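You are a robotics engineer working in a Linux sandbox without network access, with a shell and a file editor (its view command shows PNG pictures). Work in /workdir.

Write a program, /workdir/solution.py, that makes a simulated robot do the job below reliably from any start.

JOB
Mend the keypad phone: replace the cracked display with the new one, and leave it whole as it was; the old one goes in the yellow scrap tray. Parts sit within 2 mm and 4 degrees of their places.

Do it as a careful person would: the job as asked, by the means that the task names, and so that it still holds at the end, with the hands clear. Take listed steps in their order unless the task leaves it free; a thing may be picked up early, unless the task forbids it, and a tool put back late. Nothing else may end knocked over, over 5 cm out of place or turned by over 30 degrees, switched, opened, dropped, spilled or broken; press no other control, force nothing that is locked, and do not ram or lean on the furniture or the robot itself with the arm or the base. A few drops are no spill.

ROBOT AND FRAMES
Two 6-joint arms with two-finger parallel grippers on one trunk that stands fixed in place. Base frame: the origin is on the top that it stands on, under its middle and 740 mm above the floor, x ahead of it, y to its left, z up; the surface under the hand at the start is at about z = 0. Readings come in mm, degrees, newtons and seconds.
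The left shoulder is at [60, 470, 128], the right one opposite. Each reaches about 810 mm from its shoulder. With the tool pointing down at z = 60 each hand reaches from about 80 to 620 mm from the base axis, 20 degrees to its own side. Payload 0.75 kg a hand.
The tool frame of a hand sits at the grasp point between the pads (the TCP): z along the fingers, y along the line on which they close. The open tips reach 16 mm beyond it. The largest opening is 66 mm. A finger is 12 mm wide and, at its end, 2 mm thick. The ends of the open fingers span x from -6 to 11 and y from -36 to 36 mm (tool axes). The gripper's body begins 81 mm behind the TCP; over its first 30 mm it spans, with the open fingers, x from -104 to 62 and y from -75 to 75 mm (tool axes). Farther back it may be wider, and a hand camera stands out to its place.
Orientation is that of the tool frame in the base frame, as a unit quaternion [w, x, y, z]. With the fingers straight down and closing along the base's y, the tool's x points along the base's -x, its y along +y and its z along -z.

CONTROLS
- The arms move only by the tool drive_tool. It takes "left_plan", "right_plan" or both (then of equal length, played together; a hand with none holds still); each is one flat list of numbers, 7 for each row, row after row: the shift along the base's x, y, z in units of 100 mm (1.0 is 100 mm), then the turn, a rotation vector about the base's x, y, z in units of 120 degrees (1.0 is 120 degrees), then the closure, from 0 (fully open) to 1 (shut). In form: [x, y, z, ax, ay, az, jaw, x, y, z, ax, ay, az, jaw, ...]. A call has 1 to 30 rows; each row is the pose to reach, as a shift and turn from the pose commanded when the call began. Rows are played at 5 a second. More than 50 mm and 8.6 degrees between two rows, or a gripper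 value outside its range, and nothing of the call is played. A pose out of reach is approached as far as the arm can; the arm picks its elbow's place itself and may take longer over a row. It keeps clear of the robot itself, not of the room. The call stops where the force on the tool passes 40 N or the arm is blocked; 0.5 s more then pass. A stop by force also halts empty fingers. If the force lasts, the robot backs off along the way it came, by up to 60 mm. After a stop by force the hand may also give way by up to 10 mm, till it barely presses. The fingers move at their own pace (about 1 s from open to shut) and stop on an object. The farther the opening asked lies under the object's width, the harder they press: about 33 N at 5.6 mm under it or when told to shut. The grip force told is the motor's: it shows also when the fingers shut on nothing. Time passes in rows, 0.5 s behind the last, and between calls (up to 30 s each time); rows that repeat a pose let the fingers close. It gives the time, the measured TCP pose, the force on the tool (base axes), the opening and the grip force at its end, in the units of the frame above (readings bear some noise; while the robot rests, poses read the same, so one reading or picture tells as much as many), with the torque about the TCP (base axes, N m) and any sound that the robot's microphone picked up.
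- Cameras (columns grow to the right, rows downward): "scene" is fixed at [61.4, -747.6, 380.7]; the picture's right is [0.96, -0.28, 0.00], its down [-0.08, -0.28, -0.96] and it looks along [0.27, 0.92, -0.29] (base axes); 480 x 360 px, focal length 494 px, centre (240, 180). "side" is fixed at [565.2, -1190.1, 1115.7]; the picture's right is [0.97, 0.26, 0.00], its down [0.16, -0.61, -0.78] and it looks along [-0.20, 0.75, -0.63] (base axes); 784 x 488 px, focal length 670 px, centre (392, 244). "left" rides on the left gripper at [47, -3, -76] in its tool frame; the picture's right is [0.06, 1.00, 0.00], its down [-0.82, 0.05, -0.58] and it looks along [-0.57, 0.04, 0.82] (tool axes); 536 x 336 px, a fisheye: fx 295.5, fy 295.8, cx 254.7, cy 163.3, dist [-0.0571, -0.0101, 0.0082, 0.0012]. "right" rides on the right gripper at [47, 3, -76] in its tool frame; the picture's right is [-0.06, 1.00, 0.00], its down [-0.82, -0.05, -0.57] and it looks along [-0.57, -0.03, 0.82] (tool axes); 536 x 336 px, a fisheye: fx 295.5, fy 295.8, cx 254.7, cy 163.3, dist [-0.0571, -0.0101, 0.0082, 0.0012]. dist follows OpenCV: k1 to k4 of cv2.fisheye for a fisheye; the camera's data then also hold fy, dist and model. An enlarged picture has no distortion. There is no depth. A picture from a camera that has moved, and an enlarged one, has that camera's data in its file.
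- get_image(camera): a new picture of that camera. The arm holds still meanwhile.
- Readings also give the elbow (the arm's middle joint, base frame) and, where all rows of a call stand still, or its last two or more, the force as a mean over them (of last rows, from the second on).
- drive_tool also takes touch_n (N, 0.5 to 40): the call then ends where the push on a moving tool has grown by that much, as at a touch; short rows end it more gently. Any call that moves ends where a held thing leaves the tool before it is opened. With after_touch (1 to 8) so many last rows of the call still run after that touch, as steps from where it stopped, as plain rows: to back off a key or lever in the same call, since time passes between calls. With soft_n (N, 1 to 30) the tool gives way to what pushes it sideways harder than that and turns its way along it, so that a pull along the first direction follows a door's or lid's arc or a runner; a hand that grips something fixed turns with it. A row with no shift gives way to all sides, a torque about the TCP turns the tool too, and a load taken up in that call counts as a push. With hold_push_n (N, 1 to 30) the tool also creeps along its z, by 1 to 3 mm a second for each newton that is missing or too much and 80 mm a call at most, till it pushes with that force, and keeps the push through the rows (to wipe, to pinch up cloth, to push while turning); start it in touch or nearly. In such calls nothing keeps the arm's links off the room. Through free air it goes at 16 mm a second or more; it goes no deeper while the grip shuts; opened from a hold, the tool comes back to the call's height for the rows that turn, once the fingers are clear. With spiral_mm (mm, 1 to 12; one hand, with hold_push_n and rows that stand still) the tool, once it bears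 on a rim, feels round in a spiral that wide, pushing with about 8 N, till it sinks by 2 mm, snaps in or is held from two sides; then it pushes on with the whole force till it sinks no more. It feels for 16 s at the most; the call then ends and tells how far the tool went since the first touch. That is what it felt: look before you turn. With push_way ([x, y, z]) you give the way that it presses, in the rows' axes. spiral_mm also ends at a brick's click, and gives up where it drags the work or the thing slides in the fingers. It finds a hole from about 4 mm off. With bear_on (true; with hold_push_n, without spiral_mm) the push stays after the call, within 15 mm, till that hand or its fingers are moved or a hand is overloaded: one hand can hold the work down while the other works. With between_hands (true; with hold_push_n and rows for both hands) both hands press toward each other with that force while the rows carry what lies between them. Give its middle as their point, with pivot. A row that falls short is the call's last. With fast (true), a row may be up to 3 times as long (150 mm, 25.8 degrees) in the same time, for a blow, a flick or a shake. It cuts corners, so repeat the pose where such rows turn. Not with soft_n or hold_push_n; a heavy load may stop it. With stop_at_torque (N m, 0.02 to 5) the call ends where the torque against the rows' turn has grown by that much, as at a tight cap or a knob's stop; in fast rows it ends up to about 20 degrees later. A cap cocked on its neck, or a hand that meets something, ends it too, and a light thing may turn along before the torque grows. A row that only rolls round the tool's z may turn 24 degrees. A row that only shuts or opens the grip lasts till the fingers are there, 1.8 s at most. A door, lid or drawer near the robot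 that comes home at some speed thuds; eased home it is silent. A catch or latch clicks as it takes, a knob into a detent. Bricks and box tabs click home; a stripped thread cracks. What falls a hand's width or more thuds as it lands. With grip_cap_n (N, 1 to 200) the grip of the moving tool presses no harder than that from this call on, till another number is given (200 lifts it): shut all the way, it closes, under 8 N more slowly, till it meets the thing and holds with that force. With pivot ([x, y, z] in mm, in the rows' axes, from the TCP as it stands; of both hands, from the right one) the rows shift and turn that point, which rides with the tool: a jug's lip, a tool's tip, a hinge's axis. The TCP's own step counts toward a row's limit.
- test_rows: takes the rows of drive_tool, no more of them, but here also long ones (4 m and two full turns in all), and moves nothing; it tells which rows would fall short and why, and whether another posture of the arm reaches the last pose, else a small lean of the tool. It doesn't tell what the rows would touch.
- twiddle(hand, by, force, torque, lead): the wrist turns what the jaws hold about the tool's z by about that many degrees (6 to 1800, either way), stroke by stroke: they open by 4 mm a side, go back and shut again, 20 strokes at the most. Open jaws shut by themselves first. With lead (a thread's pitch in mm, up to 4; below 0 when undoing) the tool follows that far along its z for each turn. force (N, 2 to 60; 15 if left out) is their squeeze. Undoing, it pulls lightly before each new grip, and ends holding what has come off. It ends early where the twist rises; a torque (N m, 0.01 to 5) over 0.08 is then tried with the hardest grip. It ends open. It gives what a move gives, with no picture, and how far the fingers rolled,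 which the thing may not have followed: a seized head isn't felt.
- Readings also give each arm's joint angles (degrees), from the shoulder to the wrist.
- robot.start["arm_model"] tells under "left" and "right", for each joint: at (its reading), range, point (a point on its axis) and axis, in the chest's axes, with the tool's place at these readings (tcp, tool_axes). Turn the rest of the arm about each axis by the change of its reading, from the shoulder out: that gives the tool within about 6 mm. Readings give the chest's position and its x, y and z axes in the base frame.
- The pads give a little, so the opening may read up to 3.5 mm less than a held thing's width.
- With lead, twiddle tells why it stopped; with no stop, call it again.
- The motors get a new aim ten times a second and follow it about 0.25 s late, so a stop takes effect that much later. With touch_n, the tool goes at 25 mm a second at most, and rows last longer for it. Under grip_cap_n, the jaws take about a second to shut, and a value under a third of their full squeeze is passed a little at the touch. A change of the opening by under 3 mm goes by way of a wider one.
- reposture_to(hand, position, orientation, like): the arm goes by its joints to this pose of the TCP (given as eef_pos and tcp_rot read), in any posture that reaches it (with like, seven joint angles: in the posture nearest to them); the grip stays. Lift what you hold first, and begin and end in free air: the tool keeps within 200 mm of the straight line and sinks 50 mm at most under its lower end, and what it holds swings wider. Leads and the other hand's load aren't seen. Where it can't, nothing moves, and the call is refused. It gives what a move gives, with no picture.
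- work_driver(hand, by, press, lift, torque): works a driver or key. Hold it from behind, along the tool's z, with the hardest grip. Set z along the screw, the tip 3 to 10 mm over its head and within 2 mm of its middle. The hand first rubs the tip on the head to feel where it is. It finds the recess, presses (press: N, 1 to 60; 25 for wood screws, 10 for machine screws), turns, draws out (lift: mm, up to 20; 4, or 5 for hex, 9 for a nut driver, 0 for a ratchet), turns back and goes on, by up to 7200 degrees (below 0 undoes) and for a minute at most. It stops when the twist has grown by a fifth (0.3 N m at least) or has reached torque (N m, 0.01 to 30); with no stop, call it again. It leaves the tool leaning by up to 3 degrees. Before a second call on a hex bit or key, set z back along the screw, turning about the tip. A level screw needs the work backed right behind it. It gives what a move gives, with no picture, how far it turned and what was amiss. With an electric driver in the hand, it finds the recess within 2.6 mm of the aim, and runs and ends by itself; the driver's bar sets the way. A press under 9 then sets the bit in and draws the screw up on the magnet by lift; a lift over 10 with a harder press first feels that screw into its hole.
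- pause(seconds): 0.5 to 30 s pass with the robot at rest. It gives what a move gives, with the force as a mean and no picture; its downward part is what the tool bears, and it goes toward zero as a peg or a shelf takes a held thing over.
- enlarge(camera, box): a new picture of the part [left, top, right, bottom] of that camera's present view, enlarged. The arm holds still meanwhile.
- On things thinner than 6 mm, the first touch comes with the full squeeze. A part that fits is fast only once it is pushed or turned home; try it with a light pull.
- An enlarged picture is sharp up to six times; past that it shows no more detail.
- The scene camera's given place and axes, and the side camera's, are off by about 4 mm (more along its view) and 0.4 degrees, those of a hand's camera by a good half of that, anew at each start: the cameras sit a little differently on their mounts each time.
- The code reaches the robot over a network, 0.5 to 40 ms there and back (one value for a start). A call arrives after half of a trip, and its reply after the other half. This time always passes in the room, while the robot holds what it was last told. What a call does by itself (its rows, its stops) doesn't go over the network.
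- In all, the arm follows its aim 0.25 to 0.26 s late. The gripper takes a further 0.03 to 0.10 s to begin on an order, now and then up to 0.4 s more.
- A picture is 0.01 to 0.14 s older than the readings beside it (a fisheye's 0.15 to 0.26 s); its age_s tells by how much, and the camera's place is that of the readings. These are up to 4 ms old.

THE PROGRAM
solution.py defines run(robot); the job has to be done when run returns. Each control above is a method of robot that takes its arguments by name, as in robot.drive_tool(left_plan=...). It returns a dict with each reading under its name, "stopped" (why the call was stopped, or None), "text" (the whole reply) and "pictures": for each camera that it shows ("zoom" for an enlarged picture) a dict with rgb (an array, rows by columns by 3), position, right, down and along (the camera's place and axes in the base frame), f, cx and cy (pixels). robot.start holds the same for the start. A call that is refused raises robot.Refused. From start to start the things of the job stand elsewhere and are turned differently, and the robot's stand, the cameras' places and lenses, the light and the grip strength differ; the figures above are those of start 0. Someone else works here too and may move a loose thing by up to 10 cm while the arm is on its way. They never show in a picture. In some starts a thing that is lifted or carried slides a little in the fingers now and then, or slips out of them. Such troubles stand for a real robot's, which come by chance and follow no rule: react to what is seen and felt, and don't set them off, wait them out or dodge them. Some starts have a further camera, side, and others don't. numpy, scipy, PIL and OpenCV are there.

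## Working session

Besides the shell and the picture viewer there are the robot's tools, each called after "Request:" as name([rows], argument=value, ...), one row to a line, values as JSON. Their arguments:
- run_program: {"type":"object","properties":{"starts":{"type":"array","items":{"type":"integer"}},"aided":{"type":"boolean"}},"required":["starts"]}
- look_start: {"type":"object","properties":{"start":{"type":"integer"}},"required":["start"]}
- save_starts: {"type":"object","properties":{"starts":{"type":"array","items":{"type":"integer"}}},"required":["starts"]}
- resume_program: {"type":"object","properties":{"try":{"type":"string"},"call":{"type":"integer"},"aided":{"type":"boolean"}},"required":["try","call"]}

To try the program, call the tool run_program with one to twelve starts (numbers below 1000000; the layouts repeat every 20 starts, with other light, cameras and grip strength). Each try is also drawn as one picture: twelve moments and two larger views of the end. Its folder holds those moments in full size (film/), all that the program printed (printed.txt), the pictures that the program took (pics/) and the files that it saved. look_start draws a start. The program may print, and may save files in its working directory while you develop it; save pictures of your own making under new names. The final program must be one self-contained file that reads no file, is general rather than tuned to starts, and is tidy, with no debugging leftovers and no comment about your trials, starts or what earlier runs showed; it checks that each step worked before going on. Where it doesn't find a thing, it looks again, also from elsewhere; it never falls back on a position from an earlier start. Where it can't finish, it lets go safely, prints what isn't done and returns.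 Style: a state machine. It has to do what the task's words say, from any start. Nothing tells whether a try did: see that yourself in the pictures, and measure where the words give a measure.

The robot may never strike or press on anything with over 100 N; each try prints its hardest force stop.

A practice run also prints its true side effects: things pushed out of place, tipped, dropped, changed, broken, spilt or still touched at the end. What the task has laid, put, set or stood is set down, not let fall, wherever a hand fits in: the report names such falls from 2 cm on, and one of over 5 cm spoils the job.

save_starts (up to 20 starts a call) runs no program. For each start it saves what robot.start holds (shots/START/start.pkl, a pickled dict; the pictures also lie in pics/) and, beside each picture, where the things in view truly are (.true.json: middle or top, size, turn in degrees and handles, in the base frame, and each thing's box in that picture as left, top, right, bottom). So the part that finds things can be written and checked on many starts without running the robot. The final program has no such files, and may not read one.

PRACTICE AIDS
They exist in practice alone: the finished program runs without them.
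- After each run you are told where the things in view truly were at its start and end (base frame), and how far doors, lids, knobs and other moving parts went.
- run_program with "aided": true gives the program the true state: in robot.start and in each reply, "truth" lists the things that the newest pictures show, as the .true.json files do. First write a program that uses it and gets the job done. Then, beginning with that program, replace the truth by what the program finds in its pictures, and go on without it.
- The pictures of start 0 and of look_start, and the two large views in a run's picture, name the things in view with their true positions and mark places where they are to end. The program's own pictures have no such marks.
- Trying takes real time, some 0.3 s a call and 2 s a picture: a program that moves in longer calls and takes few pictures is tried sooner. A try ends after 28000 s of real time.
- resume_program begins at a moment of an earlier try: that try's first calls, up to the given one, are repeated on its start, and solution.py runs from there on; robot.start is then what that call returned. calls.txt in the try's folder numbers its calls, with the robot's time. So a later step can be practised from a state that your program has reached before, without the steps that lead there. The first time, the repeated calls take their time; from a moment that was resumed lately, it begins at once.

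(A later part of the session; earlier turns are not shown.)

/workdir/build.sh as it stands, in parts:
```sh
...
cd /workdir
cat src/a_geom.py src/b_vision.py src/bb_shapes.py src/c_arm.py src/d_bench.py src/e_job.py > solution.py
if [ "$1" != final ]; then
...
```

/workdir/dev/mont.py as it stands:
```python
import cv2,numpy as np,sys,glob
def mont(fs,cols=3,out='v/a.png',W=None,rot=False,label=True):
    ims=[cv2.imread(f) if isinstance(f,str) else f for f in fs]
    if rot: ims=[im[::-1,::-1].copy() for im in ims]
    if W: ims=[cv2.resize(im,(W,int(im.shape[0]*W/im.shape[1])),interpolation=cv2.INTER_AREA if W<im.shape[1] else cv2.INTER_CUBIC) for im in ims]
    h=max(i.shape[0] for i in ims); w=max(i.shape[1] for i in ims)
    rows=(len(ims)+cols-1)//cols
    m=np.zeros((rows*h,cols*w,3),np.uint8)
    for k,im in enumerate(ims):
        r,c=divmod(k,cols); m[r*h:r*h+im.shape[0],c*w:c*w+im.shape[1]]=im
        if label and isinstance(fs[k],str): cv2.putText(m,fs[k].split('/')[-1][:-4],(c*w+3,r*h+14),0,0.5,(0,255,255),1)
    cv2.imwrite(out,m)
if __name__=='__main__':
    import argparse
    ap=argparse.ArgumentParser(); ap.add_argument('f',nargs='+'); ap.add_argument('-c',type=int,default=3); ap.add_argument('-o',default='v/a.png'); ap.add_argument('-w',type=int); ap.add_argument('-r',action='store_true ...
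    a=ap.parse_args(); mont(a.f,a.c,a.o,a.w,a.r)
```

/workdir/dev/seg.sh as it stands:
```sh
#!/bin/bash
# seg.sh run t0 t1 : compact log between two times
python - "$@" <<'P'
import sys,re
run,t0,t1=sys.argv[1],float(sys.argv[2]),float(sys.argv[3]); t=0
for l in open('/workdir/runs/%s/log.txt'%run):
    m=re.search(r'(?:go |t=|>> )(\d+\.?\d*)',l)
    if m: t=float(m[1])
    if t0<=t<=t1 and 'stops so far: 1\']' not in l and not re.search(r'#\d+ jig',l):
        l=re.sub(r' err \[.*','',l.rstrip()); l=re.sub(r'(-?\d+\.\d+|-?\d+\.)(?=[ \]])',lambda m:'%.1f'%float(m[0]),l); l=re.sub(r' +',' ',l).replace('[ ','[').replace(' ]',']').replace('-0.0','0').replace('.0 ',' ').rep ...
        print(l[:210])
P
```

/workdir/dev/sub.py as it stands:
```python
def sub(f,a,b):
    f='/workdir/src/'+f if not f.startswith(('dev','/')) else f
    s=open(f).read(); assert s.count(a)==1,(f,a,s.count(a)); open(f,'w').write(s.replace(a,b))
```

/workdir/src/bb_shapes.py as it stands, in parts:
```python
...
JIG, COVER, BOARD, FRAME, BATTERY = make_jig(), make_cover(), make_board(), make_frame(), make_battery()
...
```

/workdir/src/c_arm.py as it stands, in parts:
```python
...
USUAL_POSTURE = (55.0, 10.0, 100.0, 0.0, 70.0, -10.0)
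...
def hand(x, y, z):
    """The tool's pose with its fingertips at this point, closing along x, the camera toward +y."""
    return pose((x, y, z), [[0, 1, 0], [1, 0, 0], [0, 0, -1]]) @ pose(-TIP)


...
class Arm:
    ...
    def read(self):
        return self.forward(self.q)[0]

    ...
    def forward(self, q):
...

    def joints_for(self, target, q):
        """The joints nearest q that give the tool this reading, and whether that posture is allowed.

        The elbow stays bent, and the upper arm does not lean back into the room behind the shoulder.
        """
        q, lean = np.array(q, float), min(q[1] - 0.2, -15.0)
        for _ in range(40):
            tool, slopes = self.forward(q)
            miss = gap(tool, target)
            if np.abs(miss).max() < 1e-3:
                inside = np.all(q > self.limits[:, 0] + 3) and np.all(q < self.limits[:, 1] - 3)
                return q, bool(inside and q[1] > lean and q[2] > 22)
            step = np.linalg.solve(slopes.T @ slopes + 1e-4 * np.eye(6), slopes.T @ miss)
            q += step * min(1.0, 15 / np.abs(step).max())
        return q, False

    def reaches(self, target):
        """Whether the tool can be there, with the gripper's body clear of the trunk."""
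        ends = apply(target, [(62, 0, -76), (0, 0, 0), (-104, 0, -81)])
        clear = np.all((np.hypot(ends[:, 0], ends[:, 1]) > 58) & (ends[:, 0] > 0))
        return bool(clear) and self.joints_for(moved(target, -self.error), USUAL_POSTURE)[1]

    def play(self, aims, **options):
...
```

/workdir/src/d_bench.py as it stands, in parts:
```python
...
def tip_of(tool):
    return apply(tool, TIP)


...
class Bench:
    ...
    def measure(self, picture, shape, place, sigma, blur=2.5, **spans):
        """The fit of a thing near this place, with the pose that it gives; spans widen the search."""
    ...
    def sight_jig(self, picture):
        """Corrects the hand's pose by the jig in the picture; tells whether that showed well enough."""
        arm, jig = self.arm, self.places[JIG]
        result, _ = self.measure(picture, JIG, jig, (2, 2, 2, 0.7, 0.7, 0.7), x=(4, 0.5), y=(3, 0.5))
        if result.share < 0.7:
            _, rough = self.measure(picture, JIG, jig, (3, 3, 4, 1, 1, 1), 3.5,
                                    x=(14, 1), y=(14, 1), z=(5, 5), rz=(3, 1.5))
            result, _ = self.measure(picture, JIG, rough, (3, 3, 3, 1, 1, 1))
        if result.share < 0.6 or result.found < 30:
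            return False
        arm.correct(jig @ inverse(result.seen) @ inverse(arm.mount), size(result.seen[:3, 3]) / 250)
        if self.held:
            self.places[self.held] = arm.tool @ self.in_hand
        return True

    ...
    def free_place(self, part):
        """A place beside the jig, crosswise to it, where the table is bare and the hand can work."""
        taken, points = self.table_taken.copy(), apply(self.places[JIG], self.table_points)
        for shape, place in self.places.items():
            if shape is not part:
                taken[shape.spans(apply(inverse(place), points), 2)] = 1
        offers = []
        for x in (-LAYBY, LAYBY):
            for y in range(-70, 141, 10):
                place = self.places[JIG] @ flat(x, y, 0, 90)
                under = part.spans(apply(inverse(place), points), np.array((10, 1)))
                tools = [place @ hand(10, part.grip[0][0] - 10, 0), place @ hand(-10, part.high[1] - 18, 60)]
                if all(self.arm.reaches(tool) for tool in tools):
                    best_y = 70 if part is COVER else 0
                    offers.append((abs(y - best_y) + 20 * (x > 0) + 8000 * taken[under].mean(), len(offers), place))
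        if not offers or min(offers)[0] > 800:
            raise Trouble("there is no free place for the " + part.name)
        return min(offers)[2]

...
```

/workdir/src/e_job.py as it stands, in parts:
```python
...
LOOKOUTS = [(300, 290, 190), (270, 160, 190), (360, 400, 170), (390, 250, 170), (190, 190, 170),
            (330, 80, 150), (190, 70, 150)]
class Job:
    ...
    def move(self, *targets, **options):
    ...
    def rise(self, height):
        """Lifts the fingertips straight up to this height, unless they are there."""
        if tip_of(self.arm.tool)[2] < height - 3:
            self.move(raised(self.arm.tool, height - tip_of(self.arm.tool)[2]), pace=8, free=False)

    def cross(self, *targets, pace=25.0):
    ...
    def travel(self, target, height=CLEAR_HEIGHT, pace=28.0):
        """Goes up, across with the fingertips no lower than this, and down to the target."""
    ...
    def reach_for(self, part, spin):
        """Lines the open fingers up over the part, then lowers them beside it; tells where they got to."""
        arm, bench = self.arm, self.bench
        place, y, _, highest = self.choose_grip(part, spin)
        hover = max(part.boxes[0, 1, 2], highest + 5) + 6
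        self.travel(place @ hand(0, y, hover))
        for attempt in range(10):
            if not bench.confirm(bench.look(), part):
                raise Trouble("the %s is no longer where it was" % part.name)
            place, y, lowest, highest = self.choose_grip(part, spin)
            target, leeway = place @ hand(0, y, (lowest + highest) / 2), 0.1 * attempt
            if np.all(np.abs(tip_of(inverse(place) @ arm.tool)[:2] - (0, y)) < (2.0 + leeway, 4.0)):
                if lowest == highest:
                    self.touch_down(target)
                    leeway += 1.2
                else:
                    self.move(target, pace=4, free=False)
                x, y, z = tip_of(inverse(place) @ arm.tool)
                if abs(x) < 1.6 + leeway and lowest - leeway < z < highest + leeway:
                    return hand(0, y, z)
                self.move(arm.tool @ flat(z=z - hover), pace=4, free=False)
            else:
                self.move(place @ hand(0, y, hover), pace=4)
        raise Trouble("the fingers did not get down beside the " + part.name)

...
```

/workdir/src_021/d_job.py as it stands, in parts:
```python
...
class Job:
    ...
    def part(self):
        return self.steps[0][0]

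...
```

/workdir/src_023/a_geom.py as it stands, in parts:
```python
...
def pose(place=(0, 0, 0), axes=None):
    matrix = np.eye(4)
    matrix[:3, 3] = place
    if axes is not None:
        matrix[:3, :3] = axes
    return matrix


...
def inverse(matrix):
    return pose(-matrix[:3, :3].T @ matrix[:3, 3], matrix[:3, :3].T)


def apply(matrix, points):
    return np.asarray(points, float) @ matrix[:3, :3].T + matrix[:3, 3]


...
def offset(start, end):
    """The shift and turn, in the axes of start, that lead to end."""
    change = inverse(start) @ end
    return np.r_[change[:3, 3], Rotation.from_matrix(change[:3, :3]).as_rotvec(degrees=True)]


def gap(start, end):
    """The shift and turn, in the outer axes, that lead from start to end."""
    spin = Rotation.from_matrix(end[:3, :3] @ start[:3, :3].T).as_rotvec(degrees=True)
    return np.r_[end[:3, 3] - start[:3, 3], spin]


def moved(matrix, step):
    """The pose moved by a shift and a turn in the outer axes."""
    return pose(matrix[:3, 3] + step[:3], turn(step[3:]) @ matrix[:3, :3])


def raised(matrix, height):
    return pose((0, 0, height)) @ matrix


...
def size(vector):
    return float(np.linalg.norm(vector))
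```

```bash
cd /workdir && grep -n "jig\|^[A-Z]" runs/026_start39/log.txt | sed -n 1,60p | cut -c1-170; echo; grep -n " jig" runs/026_start35/log.txt | tail -62 | cut -c1-120; cat dev/lib.py
```

```text
1:MAKE_ROOM  t=0 err [0. 0. 0. 0. 0. 0.]
2:FIND_JIG  t=3 err [0. 0. 0. 0. 0. 0.]
5:      #1 jig* n122 s0.47 at [ 355.74  179.48   -0.19    0.16    7.76 -174.66]
6:      #1 jig n142 s0.55 at [ 355.66  179.28    2.     -2.92   10.29 -174.27]
7:      #1 jig* n117 s0.44 at [356.24 174.46  -9.02   6.74   2.39   5.34]
8:      #1 jig n110 s0.44 at [355.51 180.45   4.67  10.83   2.33   5.44]
9:      #1 jig* n101 s0.40 at [ 355.04  186.01    3.49   -0.37    3.15 -174.82]
10:      #1 jig n121 s0.49 at [ 354.52  190.4    15.01   -3.53    9.67 -174.32]
11:      #1 jig* n116 s0.44 at [355.23 185.06  -3.88   1.44   1.71   5.23]
12:      #1 jig n0 s0.00 at [355.04 186.3   -0.92   2.44   2.42   5.25]
13:      #1 jig* n0 s0.00 at [357.14 186.4   -1.97   1.97   0.1    7.49]
14:      #1 jig n102 s0.41 at [356.43 194.34  16.99   8.3    0.63   7.41]
15:      #1 jig* n112 s0.45 at [ 354.85  187.67    8.14   -0.41    5.66 -174.63]
16:      #1 jig n122 s0.49 at [ 354.46  190.91   16.13   -3.65   10.4  -174.25]
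17:      #1 jig* n104 s0.41 at [ 355.5   181.87    1.82    0.2     6.29 -174.67]
18:      #1 jig n128 s0.51 at [ 355.29  182.97    6.61   -2.69   10.49 -174.31]
19:      #1 jig* n103 s0.40 at [356.13 175.9   -3.98   8.31   0.04   5.23]
20:      #1 jig n119 s0.48 at [355.62 180.22   4.42  10.75  -0.19   5.23]
22:      #2 jig* n144 s0.54 at [ 264.9   -35.45   11.49   -3.74    1.49 -175.05]
23:      #2 jig n143 s0.54 at [ 264.89  -35.37   11.51   -5.05    1.42 -175.04]
24:      #2 jig* n0 s0.00 at [264.62 -32.01  11.72   0.57   2.22   4.92]
25:      #2 jig n0 s0.00 at [264.62 -32.06  11.67   0.53   3.09   4.9 ]
26:      #2 jig* n228 s0.85 at [263.75 -21.8   11.83  -1.54   3.02   5.03]
27:      #2 jig n228 s0.85 at [263.75 -21.84  11.79  -1.58   3.28   5.03]
28:      #2 jig* n171 s0.64 at [ 264.49  -29.87   12.37   -3.72   -2.29 -174.92]
29:      #2 jig n0 s0.00 at [ 263.99  -22.58   13.75   -4.09   -5.77 -174.7 ]
30:      #2 jig* n0 s0.00 at [264.31 -27.76  12.37  -1.51   2.3    5.02]
31:      #2 jig n228 s0.85 at [263.75 -21.86  11.77  -1.58   3.23   5.03]
32:      #2 jig* n143 s0.54 at [ 264.9   -35.42   11.53   -3.72    1.5  -175.05]
33:      #2 jig n143 s0.54 at [ 264.89  -35.36   11.5    -5.1     1.4  -175.04]
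34:      #2 jig* n0 s0.00 at [264.62 -32.08  11.67   0.57   2.28   4.92]
35:      #2 jig n0 s0.00 at [264.62 -32.07  11.66   0.53   3.12   4.9 ]
36:      #2 jig* n144 s0.54 at [ 264.9   -35.5    11.44   -3.76    1.48 -175.05]
37:      #2 jig n144 s0.54 at [ 264.89  -35.37   11.51   -5.06    1.41 -175.04]
39:      #3 jig n0 s0.00 at [-1.95  3.18  0.53  6.48  5.3  -1.05]
40:      #3 jig* n220 s0.98 at [-3.99  4.84 -7.93 -1.17  3.71  0.47]
41:      #3 jig n203 s0.99 at [-3.99  4.84 -7.9  -1.16  3.74  0.47]
43:      #4 jig* n190 s0.95 at [-1.87 -0.51 -0.84  0.03 -0.13 -0.  ]
45:      #5 jig* n86 s0.99 at [-0.85  3.37  1.22  0.52 -0.18 -0.01]
46:PLAN  t=32 err [-47.63 -22.25  -1.45  -0.29   0.15  -0.01]
47:FIND_GOAL battery cover aside t=32 err [-47.63 -22.25  -1.45  -0.29   0.15  -0.01]
49:FIND_PART battery cover aside t=38 err [-47.63 -22.25  -1.45  -0.29   0.15  -0.01]
51:      #7 jig* n216 s0.97 at [ 0.11 -1.06 -0.13 -0.54  0.23 -0.09]
54:PICK battery cover aside t=41 err [-48.28 -22.36  -0.94   0.2   -0.02   0.06]
57:      #8 jig* n111 s0.96 at [-0.61 -0.14 -0.57 -0.    0.1   0.16]
63:      #9 jig* n44 s0.67 at [-0.8  -0.61 -2.75 -2.19 -0.19  0.7 ]
64:      #9 jig* n63 s0.80 at [  2.66 -15.63  -7.11   0.01   0.15  -0.05]
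65:      #9 jig n35 s0.90 at [  2.66 -15.63  -7.11   0.01   0.15  -0.06]
67:LAY battery cover aside t=53 err [-55.07  -8.22   6.07   0.18  -0.25  -0.02]
76:CHECK battery cover aside t=75 err [-55.07  -8.22   6.07   0.18  -0.25  -0.02]
81:PLAN battery cover aside t=80 err [-55.07  -8.22   6.07   0.18  -0.25  -0.02]
82:FIND_GOAL board with frame and battery aside t=80 err [-55.07  -8.22   6.07   0.18  -0.25  -0.02]
84:FIND_PART board with frame and battery aside t=86 err [-55.07  -8.22   6.07   0.18  -0.25  -0.02]
86:      #13 jig* n0 s0.00 at [ 0.05  3.28 -1.64  2.94 -0.75  0.83]
87:      #13 jig* n189 s0.95 at [-2.53 15.92  7.43 -0.08 -0.23 -0.03]
88:      #13 jig n162 s0.95 at [-2.53 15.92  7.44 -0.09 -0.24 -0.03]
93:      #14 jig* n258 s0.97 at [0.46 0.22 0.44 0.28 0.01 0.05]
119:      #15 jig* n131 s0.98 at [-0.41  0.18 -0.5  -0.16 -0.2  -0.05]
122:      #16 jig* n240 s0.99 at [ 0.21  0.2  -0.    0.23  0.09  0.01]
127:      #17 jig* n145 s0.99 at [-0.16 -0.58 -0.12 -0.27 -0.07  0.02]

5:      #1 jig* n0 s0.00 at [324.06  98.74   4.52  -2.48   3.04  75.89]
6:      #1 jig n0 s0.00 at [324.17  98.99   4.46  -2.86   3.61  75.86]
7:      #1 jig* n0 s0.00 at [ 323.98   92.4    -0.27   -0.18   -1.71 -103.07]
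8:      #1 jig n104 s0.39 at [323.25 101.58   8.34   2.45  -6.31 -98.54]
9:      #1 jig* n0 s0.00 at [ 343.23   73.8   -14.     -0.07   -1.81 -102.77]
10:      #1 jig n0 s0.00 at [ 343.27   73.73  -14.1    -0.05   -2.04 -102.65]
11:      #1 jig* n121 s0.45 at [341.35  78.42  -9.7   -0.85   0.37  76.39]
12:      #1 jig n142 s0.53 at [337.99  56.01 -32.93  -0.29   1.04  75.68]
13:      #1 jig* n0 s0.00 at [331.12 138.23   7.5    1.13   0.87  79.9 ]
14:      #1 jig n0 s0.00 at [329.96 139.67  11.84   1.41   3.78  79.55]
15:      #1 jig* n0 s0.00 at [ 333.13  138.19    2.18   -2.23    0.26 -103.38]
16:      #1 jig n0 s0.00 at [ 333.07  138.76    2.64   -4.29   -0.94 -104.29]
17:      #1 jig* n0 s0.00 at [307.86 106.49   7.87   0.84  -0.   166.9 ]
18:      #1 jig n0 s0.00 at [307.99 108.22  10.6    0.56  -1.08 166.75]
19:      #1 jig* n0 s0.00 at [310.76 101.69 -17.25  -3.51   0.01  -9.66]
20:      #1 jig n0 s0.00 at [310.76  96.48 -22.51  -4.22   0.89 -10.35]
22:      #2 jig* n224 s0.84 at [256.06 -29.56  12.1   -1.96   0.79  -0.12]
23:      #2 jig n224 s0.84 at [256.06 -29.6   12.09  -2.02   0.85  -0.12]
24:      #2 jig* n148 s0.55 at [256.   -42.84  12.18   0.75   0.29 179.85]
25:      #2 jig n146 s0.55 at [256.01 -43.51  12.07   1.48  -0.19 179.84]
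26:      #2 jig* n0 s0.00 at [256.01 -40.83  11.99   0.15   0.55  -0.14]
27:      #2 jig n0 s0.00 at [256.01 -40.69  12.08   0.14   0.75  -0.14]
28:      #2 jig* n144 s0.54 at [255.99 -43.83  12.02   0.17  -0.41 179.84]
29:      #2 jig n144 s0.54 at [256.   -43.68  12.08   0.56  -0.36 179.84]
30:      #2 jig* n0 s0.00 at [256.01 -40.67  12.09   0.13   0.55  -0.14]
31:      #2 jig n0 s0.00 at [256.01 -40.68  12.09   0.14   0.75  -0.14]
32:      #2 jig* n145 s0.54 at [256.   -43.73  12.04   0.48  -0.36 179.84]
33:      #2 jig n144 s0.54 at [256.   -43.61  12.08   0.89  -0.29 179.84]
34:      #2 jig* n0 s0.00 at [256.09 -28.58  12.75   1.41   2.93 179.89]
35:      #2 jig n0 s0.00 at [256.09 -28.67  12.72   1.6    3.08 179.89]
36:      #2 jig* n224 s0.84 at [256.06 -29.53  12.13  -1.95   0.79  -0.12]
37:      #2 jig n224 s0.84 at [256.06 -29.6   12.09  -2.01   0.85  -0.12]
39:      #3 jig n0 s0.00 at [ 0.95 -2.53 -8.2  -2.35  1.36  0.19]
40:      #3 jig* n217 s0.96 at [ 0.95  1.66 -8.53 -2.25  1.26  0.18]
41:      #3 jig n188 s0.97 at [ 0.94  1.66 -8.45 -2.23  1.28  0.18]
43:      #4 jig* n210 s0.97 at [ 0.46  0.07 -0.8  -0.08 -0.23  0.04]
45:      #5 jig* n81 s0.99 at [-0.41 -0.32  0.35  0.4  -0.02 -0.1 ]
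51:      #7 jig* n218 s0.98 at [ 0.58 -0.07  0.16 -0.4   0.12  0.08]
57:      #8 jig* n119 s0.96 at [-0.06 -0.16 -0.34 -0.11 -0.04 -0.03]
63:      #9 jig* n31 s1.00 at [-0.43 -1.93 -1.13  0.17 -0.09 -0.01]
83:      #13 jig* n263 s0.99 at [ 0.15  2.06  1.27 -0.03  0.02  0.01]
90:      #14 jig* n132 s0.96 at [ 0.29 -0.26 -0.46 -0.13  0.05 -0.05]
94:      #15 jig* n133 s0.95 at [-0.19  0.11  0.26 -0.03  0.05  0.1 ]
100:      #16 jig* n75 s0.90 at [ 0.32 -0.34  0.11 -0.03 -0.22 -0.  ]
141:      #21 jig* n249 s0.98 at [-0.36  0.34  0.14  0.14  0.15 -0.05]
146:      #22 jig* n185 s0.93 at [-0.11  0.12 -0.48  0.01  0.12 -0.02]
152:      #23 jig* n162 s0.91 at [-0.07 -0.    0.23  0.02 -0.08 -0.01]
215:      #31 jig* n167 s0.93 at [ 0.07  0.01 -0.01 -0.02  0.08  0.03]
218:      #32 jig* n159 s0.91 at [ 0.06 -0.28 -0.27 -0.06 -0.08 -0.02]
224:      #33 jig* n250 s0.99 at [ 0.01  0.06  0.43 -0.05 -0.06  0.04]
250:      #37 jig* n70 s0.91 at [ 0.17  0.15 -0.35 -0.02  0.01 -0.08]
254:      #38 jig* n103 s0.94 at [ 0.1  -0.19  0.04  0.2   0.01  0.07]
260:      #39 jig* n264 s0.99 at [-0.19  0.07  0.5  -0.15  0.02  0.11]
284:      #43 jig* n69 s1.00 at [ 0.09 -0.39 -0.39  0.12 -0.22 -0.07]
287:      #44 jig* n72 s0.96 at [ 0.03  0.13 -0.07 -0.01  0.07 -0.03]
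295:      #45 jig* n211 s0.95 at [-0.11  0.3   0.37 -0.14  0.13 -0.04]
import sys,os,pickle
for _f in ('a_geom','b_vision','bb_shapes','c_arm','d_bench','e_job'): exec(open('/workdir/src/%s.py'%_f).read())
np.set_printoptions(precision=2, suppress=True, linewidth=200)
sys.path.insert(0,'/workdir/dev')
from mont import mont
def load(run): return pickle.load(open('/workdir/runs/%s/log.pkl'%run,'rb'))
def bgr(e): return np.ascontiguousarray(e['pic']['rgb'][:,:,::-1])
def overlay(picture,items,name=None,s=1):
    im=np.ascontiguousarray(np.clip(picture.rgb[:,:,::-1],0,255).astype(np.uint8))
    im=cv2.resize(im,None,fx=s,fy=s,interpolation=cv2.INTER_CUBIC)
    for edges,seen in items:
        if not len(edges.points): continue
        pts,pix,nor=trace(picture,edges,seen); vis=picture.shows(pix); d,g=find_steps(picture,pix,nor,edges.step,2)
        for (x,y),v,dd,gg in zip(pix,vis,d,g):
            if v: cv2.circle(im,(int(((x+.5)*s-.5)*16),int(((y+.5)*s-.5)*16)),20,(0,255,0) if abs(dd)<.8 and gg>1.5 else (255,0,255),-1,cv2.LINE_AA,4)
    if name: cv2.imwrite(name,im)
    return im
def plot(series,w=520,h=400,title=''):
    im=np.full((h,w,3),255,np.uint8)
    X=np.concatenate([np.asarray(s[0],float) for s in series]); Y=np.concatenate([np.asarray(s[1],float) for s in series])
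    x0,x1,y0,y1=X.min(),X.max(),Y.min(),Y.max(); 
    if x1==x0:x1+=1
    if y1==y0:y1+=1
    f=lambda x,y:(int(45+(x-x0)/(x1-x0)*(w-55)),int(h-22-(y-y0)/(y1-y0)*(h-42)))
    def ticks(a,b):
        s=10**np.floor(np.log10((b-a)/2)); s*=[1,2,5][min(2,int((b-a)/s/8))] if (b-a)/s>8 else 1 if (b-a)/s>4 else .5
        return np.arange(np.ceil(a/s),np.floor(b/s)+1)*s
    for t in ticks(x0,x1): cv2.line(im,f(t,y0),f(t,y1),(225,)*3); cv2.putText(im,'%g'%round(t,4),(f(t,y0)[0]-10,h-6),0,.38,(0,0,0))
    for t in ticks(y0,y1): cv2.line(im,f(x0,t),f(x1,t),(225,)*3); cv2.putText(im,'%g'%round(t,4),(2,f(x0,t)[1]+4),0,.38,(0,0,0))
    cols=[(200,0,0),(0,0,220),(0,150,0),(160,0,160),(0,140,200),(120,120,0),(0,0,0)]
    for k,s in enumerate(series):
        p=[f(x,y) for x,y in zip(s[0],s[1])]
        if len(s)<3:
            for a,b in zip(p,p[1:]): cv2.line(im,a,b,cols[k%7],1,cv2.LINE_AA)
        for a in p: cv2.circle(im,a,2,cols[k%7],-1)
    cv2.putText(im,title,(50,14),0,.5,(0,0,0)); return im
def rectify(pic,seen,z,xs,ys,s=8,step=5,gain=1.,g=1.):
    X,Y=np.meshgrid(np.arange(xs[0],xs[1],1/s),np.arange(ys[1],ys[0],-1/s))
    pix=pic.project(apply(seen,np.stack([X,Y,0*X+z],-1)))
    im=np.clip(pic.sample(pix)[:,:,::-1]*gain/255,0,1)**g
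    im=np.ascontiguousarray((im*255).astype(np.uint8)); o=im.copy()
    for x in range(int(np.ceil(xs[0]/step))*step,xs[1],step):
        u=int((x-xs[0])*s); cv2.line(o,(u,0),(u,im.shape[0]),(0,255,255),1); 
    for y in range(int(np.ceil(ys[0]/step))*step,ys[1],step):
        v=int((ys[1]-y)*s); cv2.line(o,(0,v),(im.shape[1],v),(0,255,255),1)
    im=cv2.addWeighted(im,.78,o,.22,0)
    for x in range(int(np.ceil(xs[0]/step/2))*step*2,xs[1],step*2): cv2.putText(im,str(x),(int((x-xs[0])*s)-8,12),0,.4,(0,255,255))
    for y in range(int(np.ceil(ys[0]/step/2))*step*2,ys[1],step*2): cv2.putText(im,str(y),(2,int((ys[1]-y)*s)+4),0,.4,(0,255,255))
    return im
def load(run):
    L=pickle.load(open('/workdir/runs/%s/log.pkl'%run,'rb'))
    for e in L:
        if e['pic']['rgb'].ndim<3: e['pic']['rgb']=cv2.imdecode(e['pic']['rgb'],1)
    return L
def pic_of(e):
    p=Picture(e['pic']); p.cover([apply(inverse(e['mount']),b) for b in finger_bodies(e['w'])],3); return p
def show(e,fits=None,s=1,label=''):
    F=e['fits'] if fits is None else [e['fits'][k] for k in fits]
    im=overlay(pic_of(e),[(Edges(**f['edges']),f['seen']) for f in F],s=s)
    cv2.putText(im,label,(4,16),0,.55,(0,255,255),1); return im
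def sheet(run,idx,cols=3,W=None,fits=None,s=1):
    L=load(run); mont([show(L[i],fits,s,'#%d'%i) for i in idx],cols,W=W)
import json
def file_pic(run,k):
    d=json.load(open('/workdir/runs/%s/pics/%s_zoom.json'%(run,k))); d['rgb']=cv2.imread('/workdir/runs/%s/pics/%s_zoom.png'%(run,k))[:,:,::-1]
    return Picture(d)
```

```bash
cd /workdir && python - <<'E'
exec(open('dev/sub.py').read())
sub('d_bench.py','''        result, _ = self.measure(picture, JIG, jig, (2, 2, 2, 0.7, 0.7, 0.7), x=(4, 0.5), y=(3, 0.5))
        if result.share < 0.7:
            _, rough = self.measure(picture, JIG, jig, (3, 3, 4, 1, 1, 1), 3.5,
                                    x=(14, 1), y=(14, 1), z=(5, 5), rz=(3, 1.5))
            result, _ = self.measure(picture, JIG, rough, (3, 3, 3, 1, 1, 1))
        if result.share < 0.6 or result.found < 30:
            return False
''','''        result, _ = self.measure(picture, JIG, jig, (2, 2, 2, 0.7, 0.7, 0.7), x=(4, 0.5), y=(3, 0.5))
        if result.share < 0.75 and not self.held:
            _, rough = self.measure(picture, JIG, jig, (3, 3, 4, 1, 1, 1), 3.5,
                                    x=(14, 1), y=(14, 1), z=(5, 5), rz=(3, 1.5))
            result, _ = self.measure(picture, JIG, rough, (3, 3, 3, 1, 1, 1))
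        surprise = size(offset(inverse(arm.camera) @ jig, result.seen)[:3])
        if result.share < 0.7 or result.found < 45 + (6 * surprise if len(arm.sightings) > 2 else 0):
            return False
''')
sub('c_arm.py','''    def joints_for(self, target, q):
        """The joints nearest q that give the tool this reading, and whether that posture is allowed.

        The elbow stays bent, and the upper arm does not lean back into the room behind the shoulder.
        """''','''    def joints_for(self, target, q, bend=10):
        """The joints nearest q that give the tool this pose, and whether that posture is allowed.

        The elbow keeps some bend, and the upper arm does not lean back into the room behind the shoulder.
        """''')
sub('c_arm.py','q[2] > 22)','q[2] > bend)')
sub('c_arm.py','''        ends = apply(target, [(62, 0, -76), (0, 0, 0), (-104, 0, -81)])
        clear = np.all((np.hypot(ends[:, 0], ends[:, 1]) > 58) & (ends[:, 0] > 0))
        return bool(clear) and self.joints_for(moved(target, -self.error), USUAL_POSTURE)[1]
''','''        q, allowed = self.joints_for(moved(target, -self.error), USUAL_POSTURE, 24)
        ends = apply(self.forward(q - self.offsets)[0], [(62, 0, -76), (0, 0, 0), (-104, 0, -81)])
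        return allowed and bool(np.all((np.hypot(ends[:, 0], ends[:, 1]) > 58) & (ends[:, 0] > 0)))
''')
sub('d_bench.py','''                tools = [place @ hand(10, part.grip[0][0] - 10, 0), place @ hand(-10, part.high[1] - 18, 60)]
''','''                tools = [place @ hand(-5, y_hand, 60) for y_hand in (part.grip[0][0] - 5, part.high[1] - 18)]
''')
sub('e_job.py','''        """Lifts the fingertips straight up to this height, unless they are there."""
        if tip_of(self.arm.tool)[2] < height - 3:
            self.move(raised(self.arm.tool, height - tip_of(self.arm.tool)[2]), pace=8, free=False)
''','''        """Lifts the fingertips to this height: straight up, or inward too at the end of the arm's reach."""
        tool = self.arm.tool
        lift, inward = height - tip_of(tool)[2], np.array(LOOKOUTS[1][:2]) - tool[:2, 3]
        if lift > 3:
            tools = [pose((*(slant * lift * inward / size(inward)), lift)) @ tool for slant in (0, 0.25, 0.6)]
            self.move(next((tool for tool in tools if self.arm.reaches(tool)), tools[-1]), pace=8, free=False)
''')
sub('e_job.py','''        self.travel(place @ hand(0, y, hover))
        for attempt in range(10):''','''        self.travel(place @ hand(0, y, hover))
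        trim = 0.0
        for attempt in range(10):''')
sub('e_job.py','''                    self.move(target, pace=4, free=False)
                x, y, z''','''                    self.move(raised(target, trim), pace=4, free=False)
                    trim = np.clip(trim - 0.6 * gap(target, arm.tool)[2], -2, 2)
                x, y, z''')
E
./build.sh 0; dev/seg.sh 026_start35 41 330 | grep -v "T:\|#" | cut -c1-120 | awk '/^[A-Z]/{printf "\n%s ",$1; next} /go/{match($0,/miss \[[^]]*\]/); m=substr($0,RSTART+6,RLENGTH-7); split(m,a," "); printf "(%s %s %s) ",a[1],a[2],a[3]; next} {printf "%s ",$0}'
```

```text
1550 solution.py
(-1.1 -0.9 -0.4) 
PICK (-1.1 -0.1 -0.5) (-0.8 0.9 -1.2) (0.4 0.5 -0.2)  >> 53.8 ['heard: pop'] (-0.1 0 -0.8) 
LAY (0.4 -1 0.9) (-1.5 -0.5 1.1) (-0.7 0.6 0.4) (0 0.5 2.8) (0 0.3 5.8) (-0.3 1.1 0.1) 
CHECK (-0.2 0.2 0.8) (-1 0.8 0.8) 
PLAN 
FIND_GOAL (0.2 0 1.3) 
FIND_PART (1.8 0.7 -0.2)  whole board wit True 
PICK (-1 -0.4 -1.2) (-0.7 -1.1 -0.7) (-0.7 0.8 -2) (-0.4 0.6 -2.3) (-0.7 0.4 -1)  >> 103.6 ['heard: pop'] (-0.3 0.2 -3.3)  whole board wit True 
LAY (-0.3 0.5 0.3) (-3.4 -1.9 -0.7) (-0.6 0.6 0.2) (-0.8 0.5 4.3) (-0.8 0.5 7.3) (0 0 0.3) 
CHECK (-0.3 1.3 -0.4) (0.6 0.1 0.1)  whole board wit True 
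PLAN 
FIND_GOAL (0.6 0.8 -0.5) (-0.1 -0.5 1.3) (-1.1 0.8 0.9) 
FIND_PART (1.1 -0.3 0.2) 
PICK (0.3 -0.2 0.3) (0.1 -0.1 2) (0 -0.1 5) (-0.7 0.2 -1.9) 
LAY (-0.7 0.2 -0.8) (-1.3 -0.5 0) (-0.1 -0.2 0.6) (-0.2 0 1.5) (-0.1 -0.2 4.4) (-0.5 0.6 -0.3) 
CHECK (-0.7 0.1 -0.9) 
FINISH 
PLAN 
FIND_GOAL 
FIND_PART (-0.7 0.9 -0.2) (1.3 0.3 0.4) (0.4 0.1 1) 
PICK (-0.5 1 -0.3) (-0.1 0.4 1.4) (0.5 -0.4 1.6) (-0.7 0.6 0.7) (0 0.2 1) (-0.5 0.6 0.3) 
FIT_IN (-1.3 0.7 0.5) (0.1 1 -0.8) (-0.2 0.7 -0.5) (-0.1 -0.6 1) 
PUSH (-0.5 0.1 -1.1) 
CHECK (0.1 0 -1.7) (0.3 -0.4 -0.9) 
FINISH 
PLAN 
FIND_GOAL 
FIND_PART (0.6 -0.1 1.7)  whole board wit True 
PICK (-0.9 0.1 0) (0.6 0.8 0.2) (1.8 1 2) (1.8 0.8 4.9) (0.4 1.1 -1.6)  whole board wit True 
FIT_IN (-0.5 0.8 -2.6) (0.6 0.7 -3.3) (0.9 -0.1 2)  >> 263.7 ['heard: snap'] (0.1 0 0.1) 
PUSH (0.6 0.2 -1.8) 
CHECK (0.2 -0.5 -0.3) (0.7 -0.8 -1.1)  whole board wit True 
FINISH 
PLAN 
FIND_GOAL 
FIND_PART (0.9 0.3 0.4) 
PICK (-1 -0.1 -0.2) (0.4 0.4 1) (0.5 0.8 0.1) (0 0.6 -0.6) 
FIT_IN (-0.5 0.7 -0.6) (0.4 0.5 -1.9) (0.3 0 -0.9) (0.1 0.2 -1.7) 
PUSH  >> 308.1 ['heard: snap'] (0 0.1 4.3) (-0.4 0.3 -0.4) 
CHECK (-0.2 0.8 -2.2) (-0.2 0 -1.6) 
FINISH 
PLAN 
FIND_GOAL (-0.4 -0.2 1) 
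FIND_PART (-0.1 1.3 0.1) 
FINISH 
PLAN 
WITHDRAW (0.3 -0.1 0.3) 
END 
```

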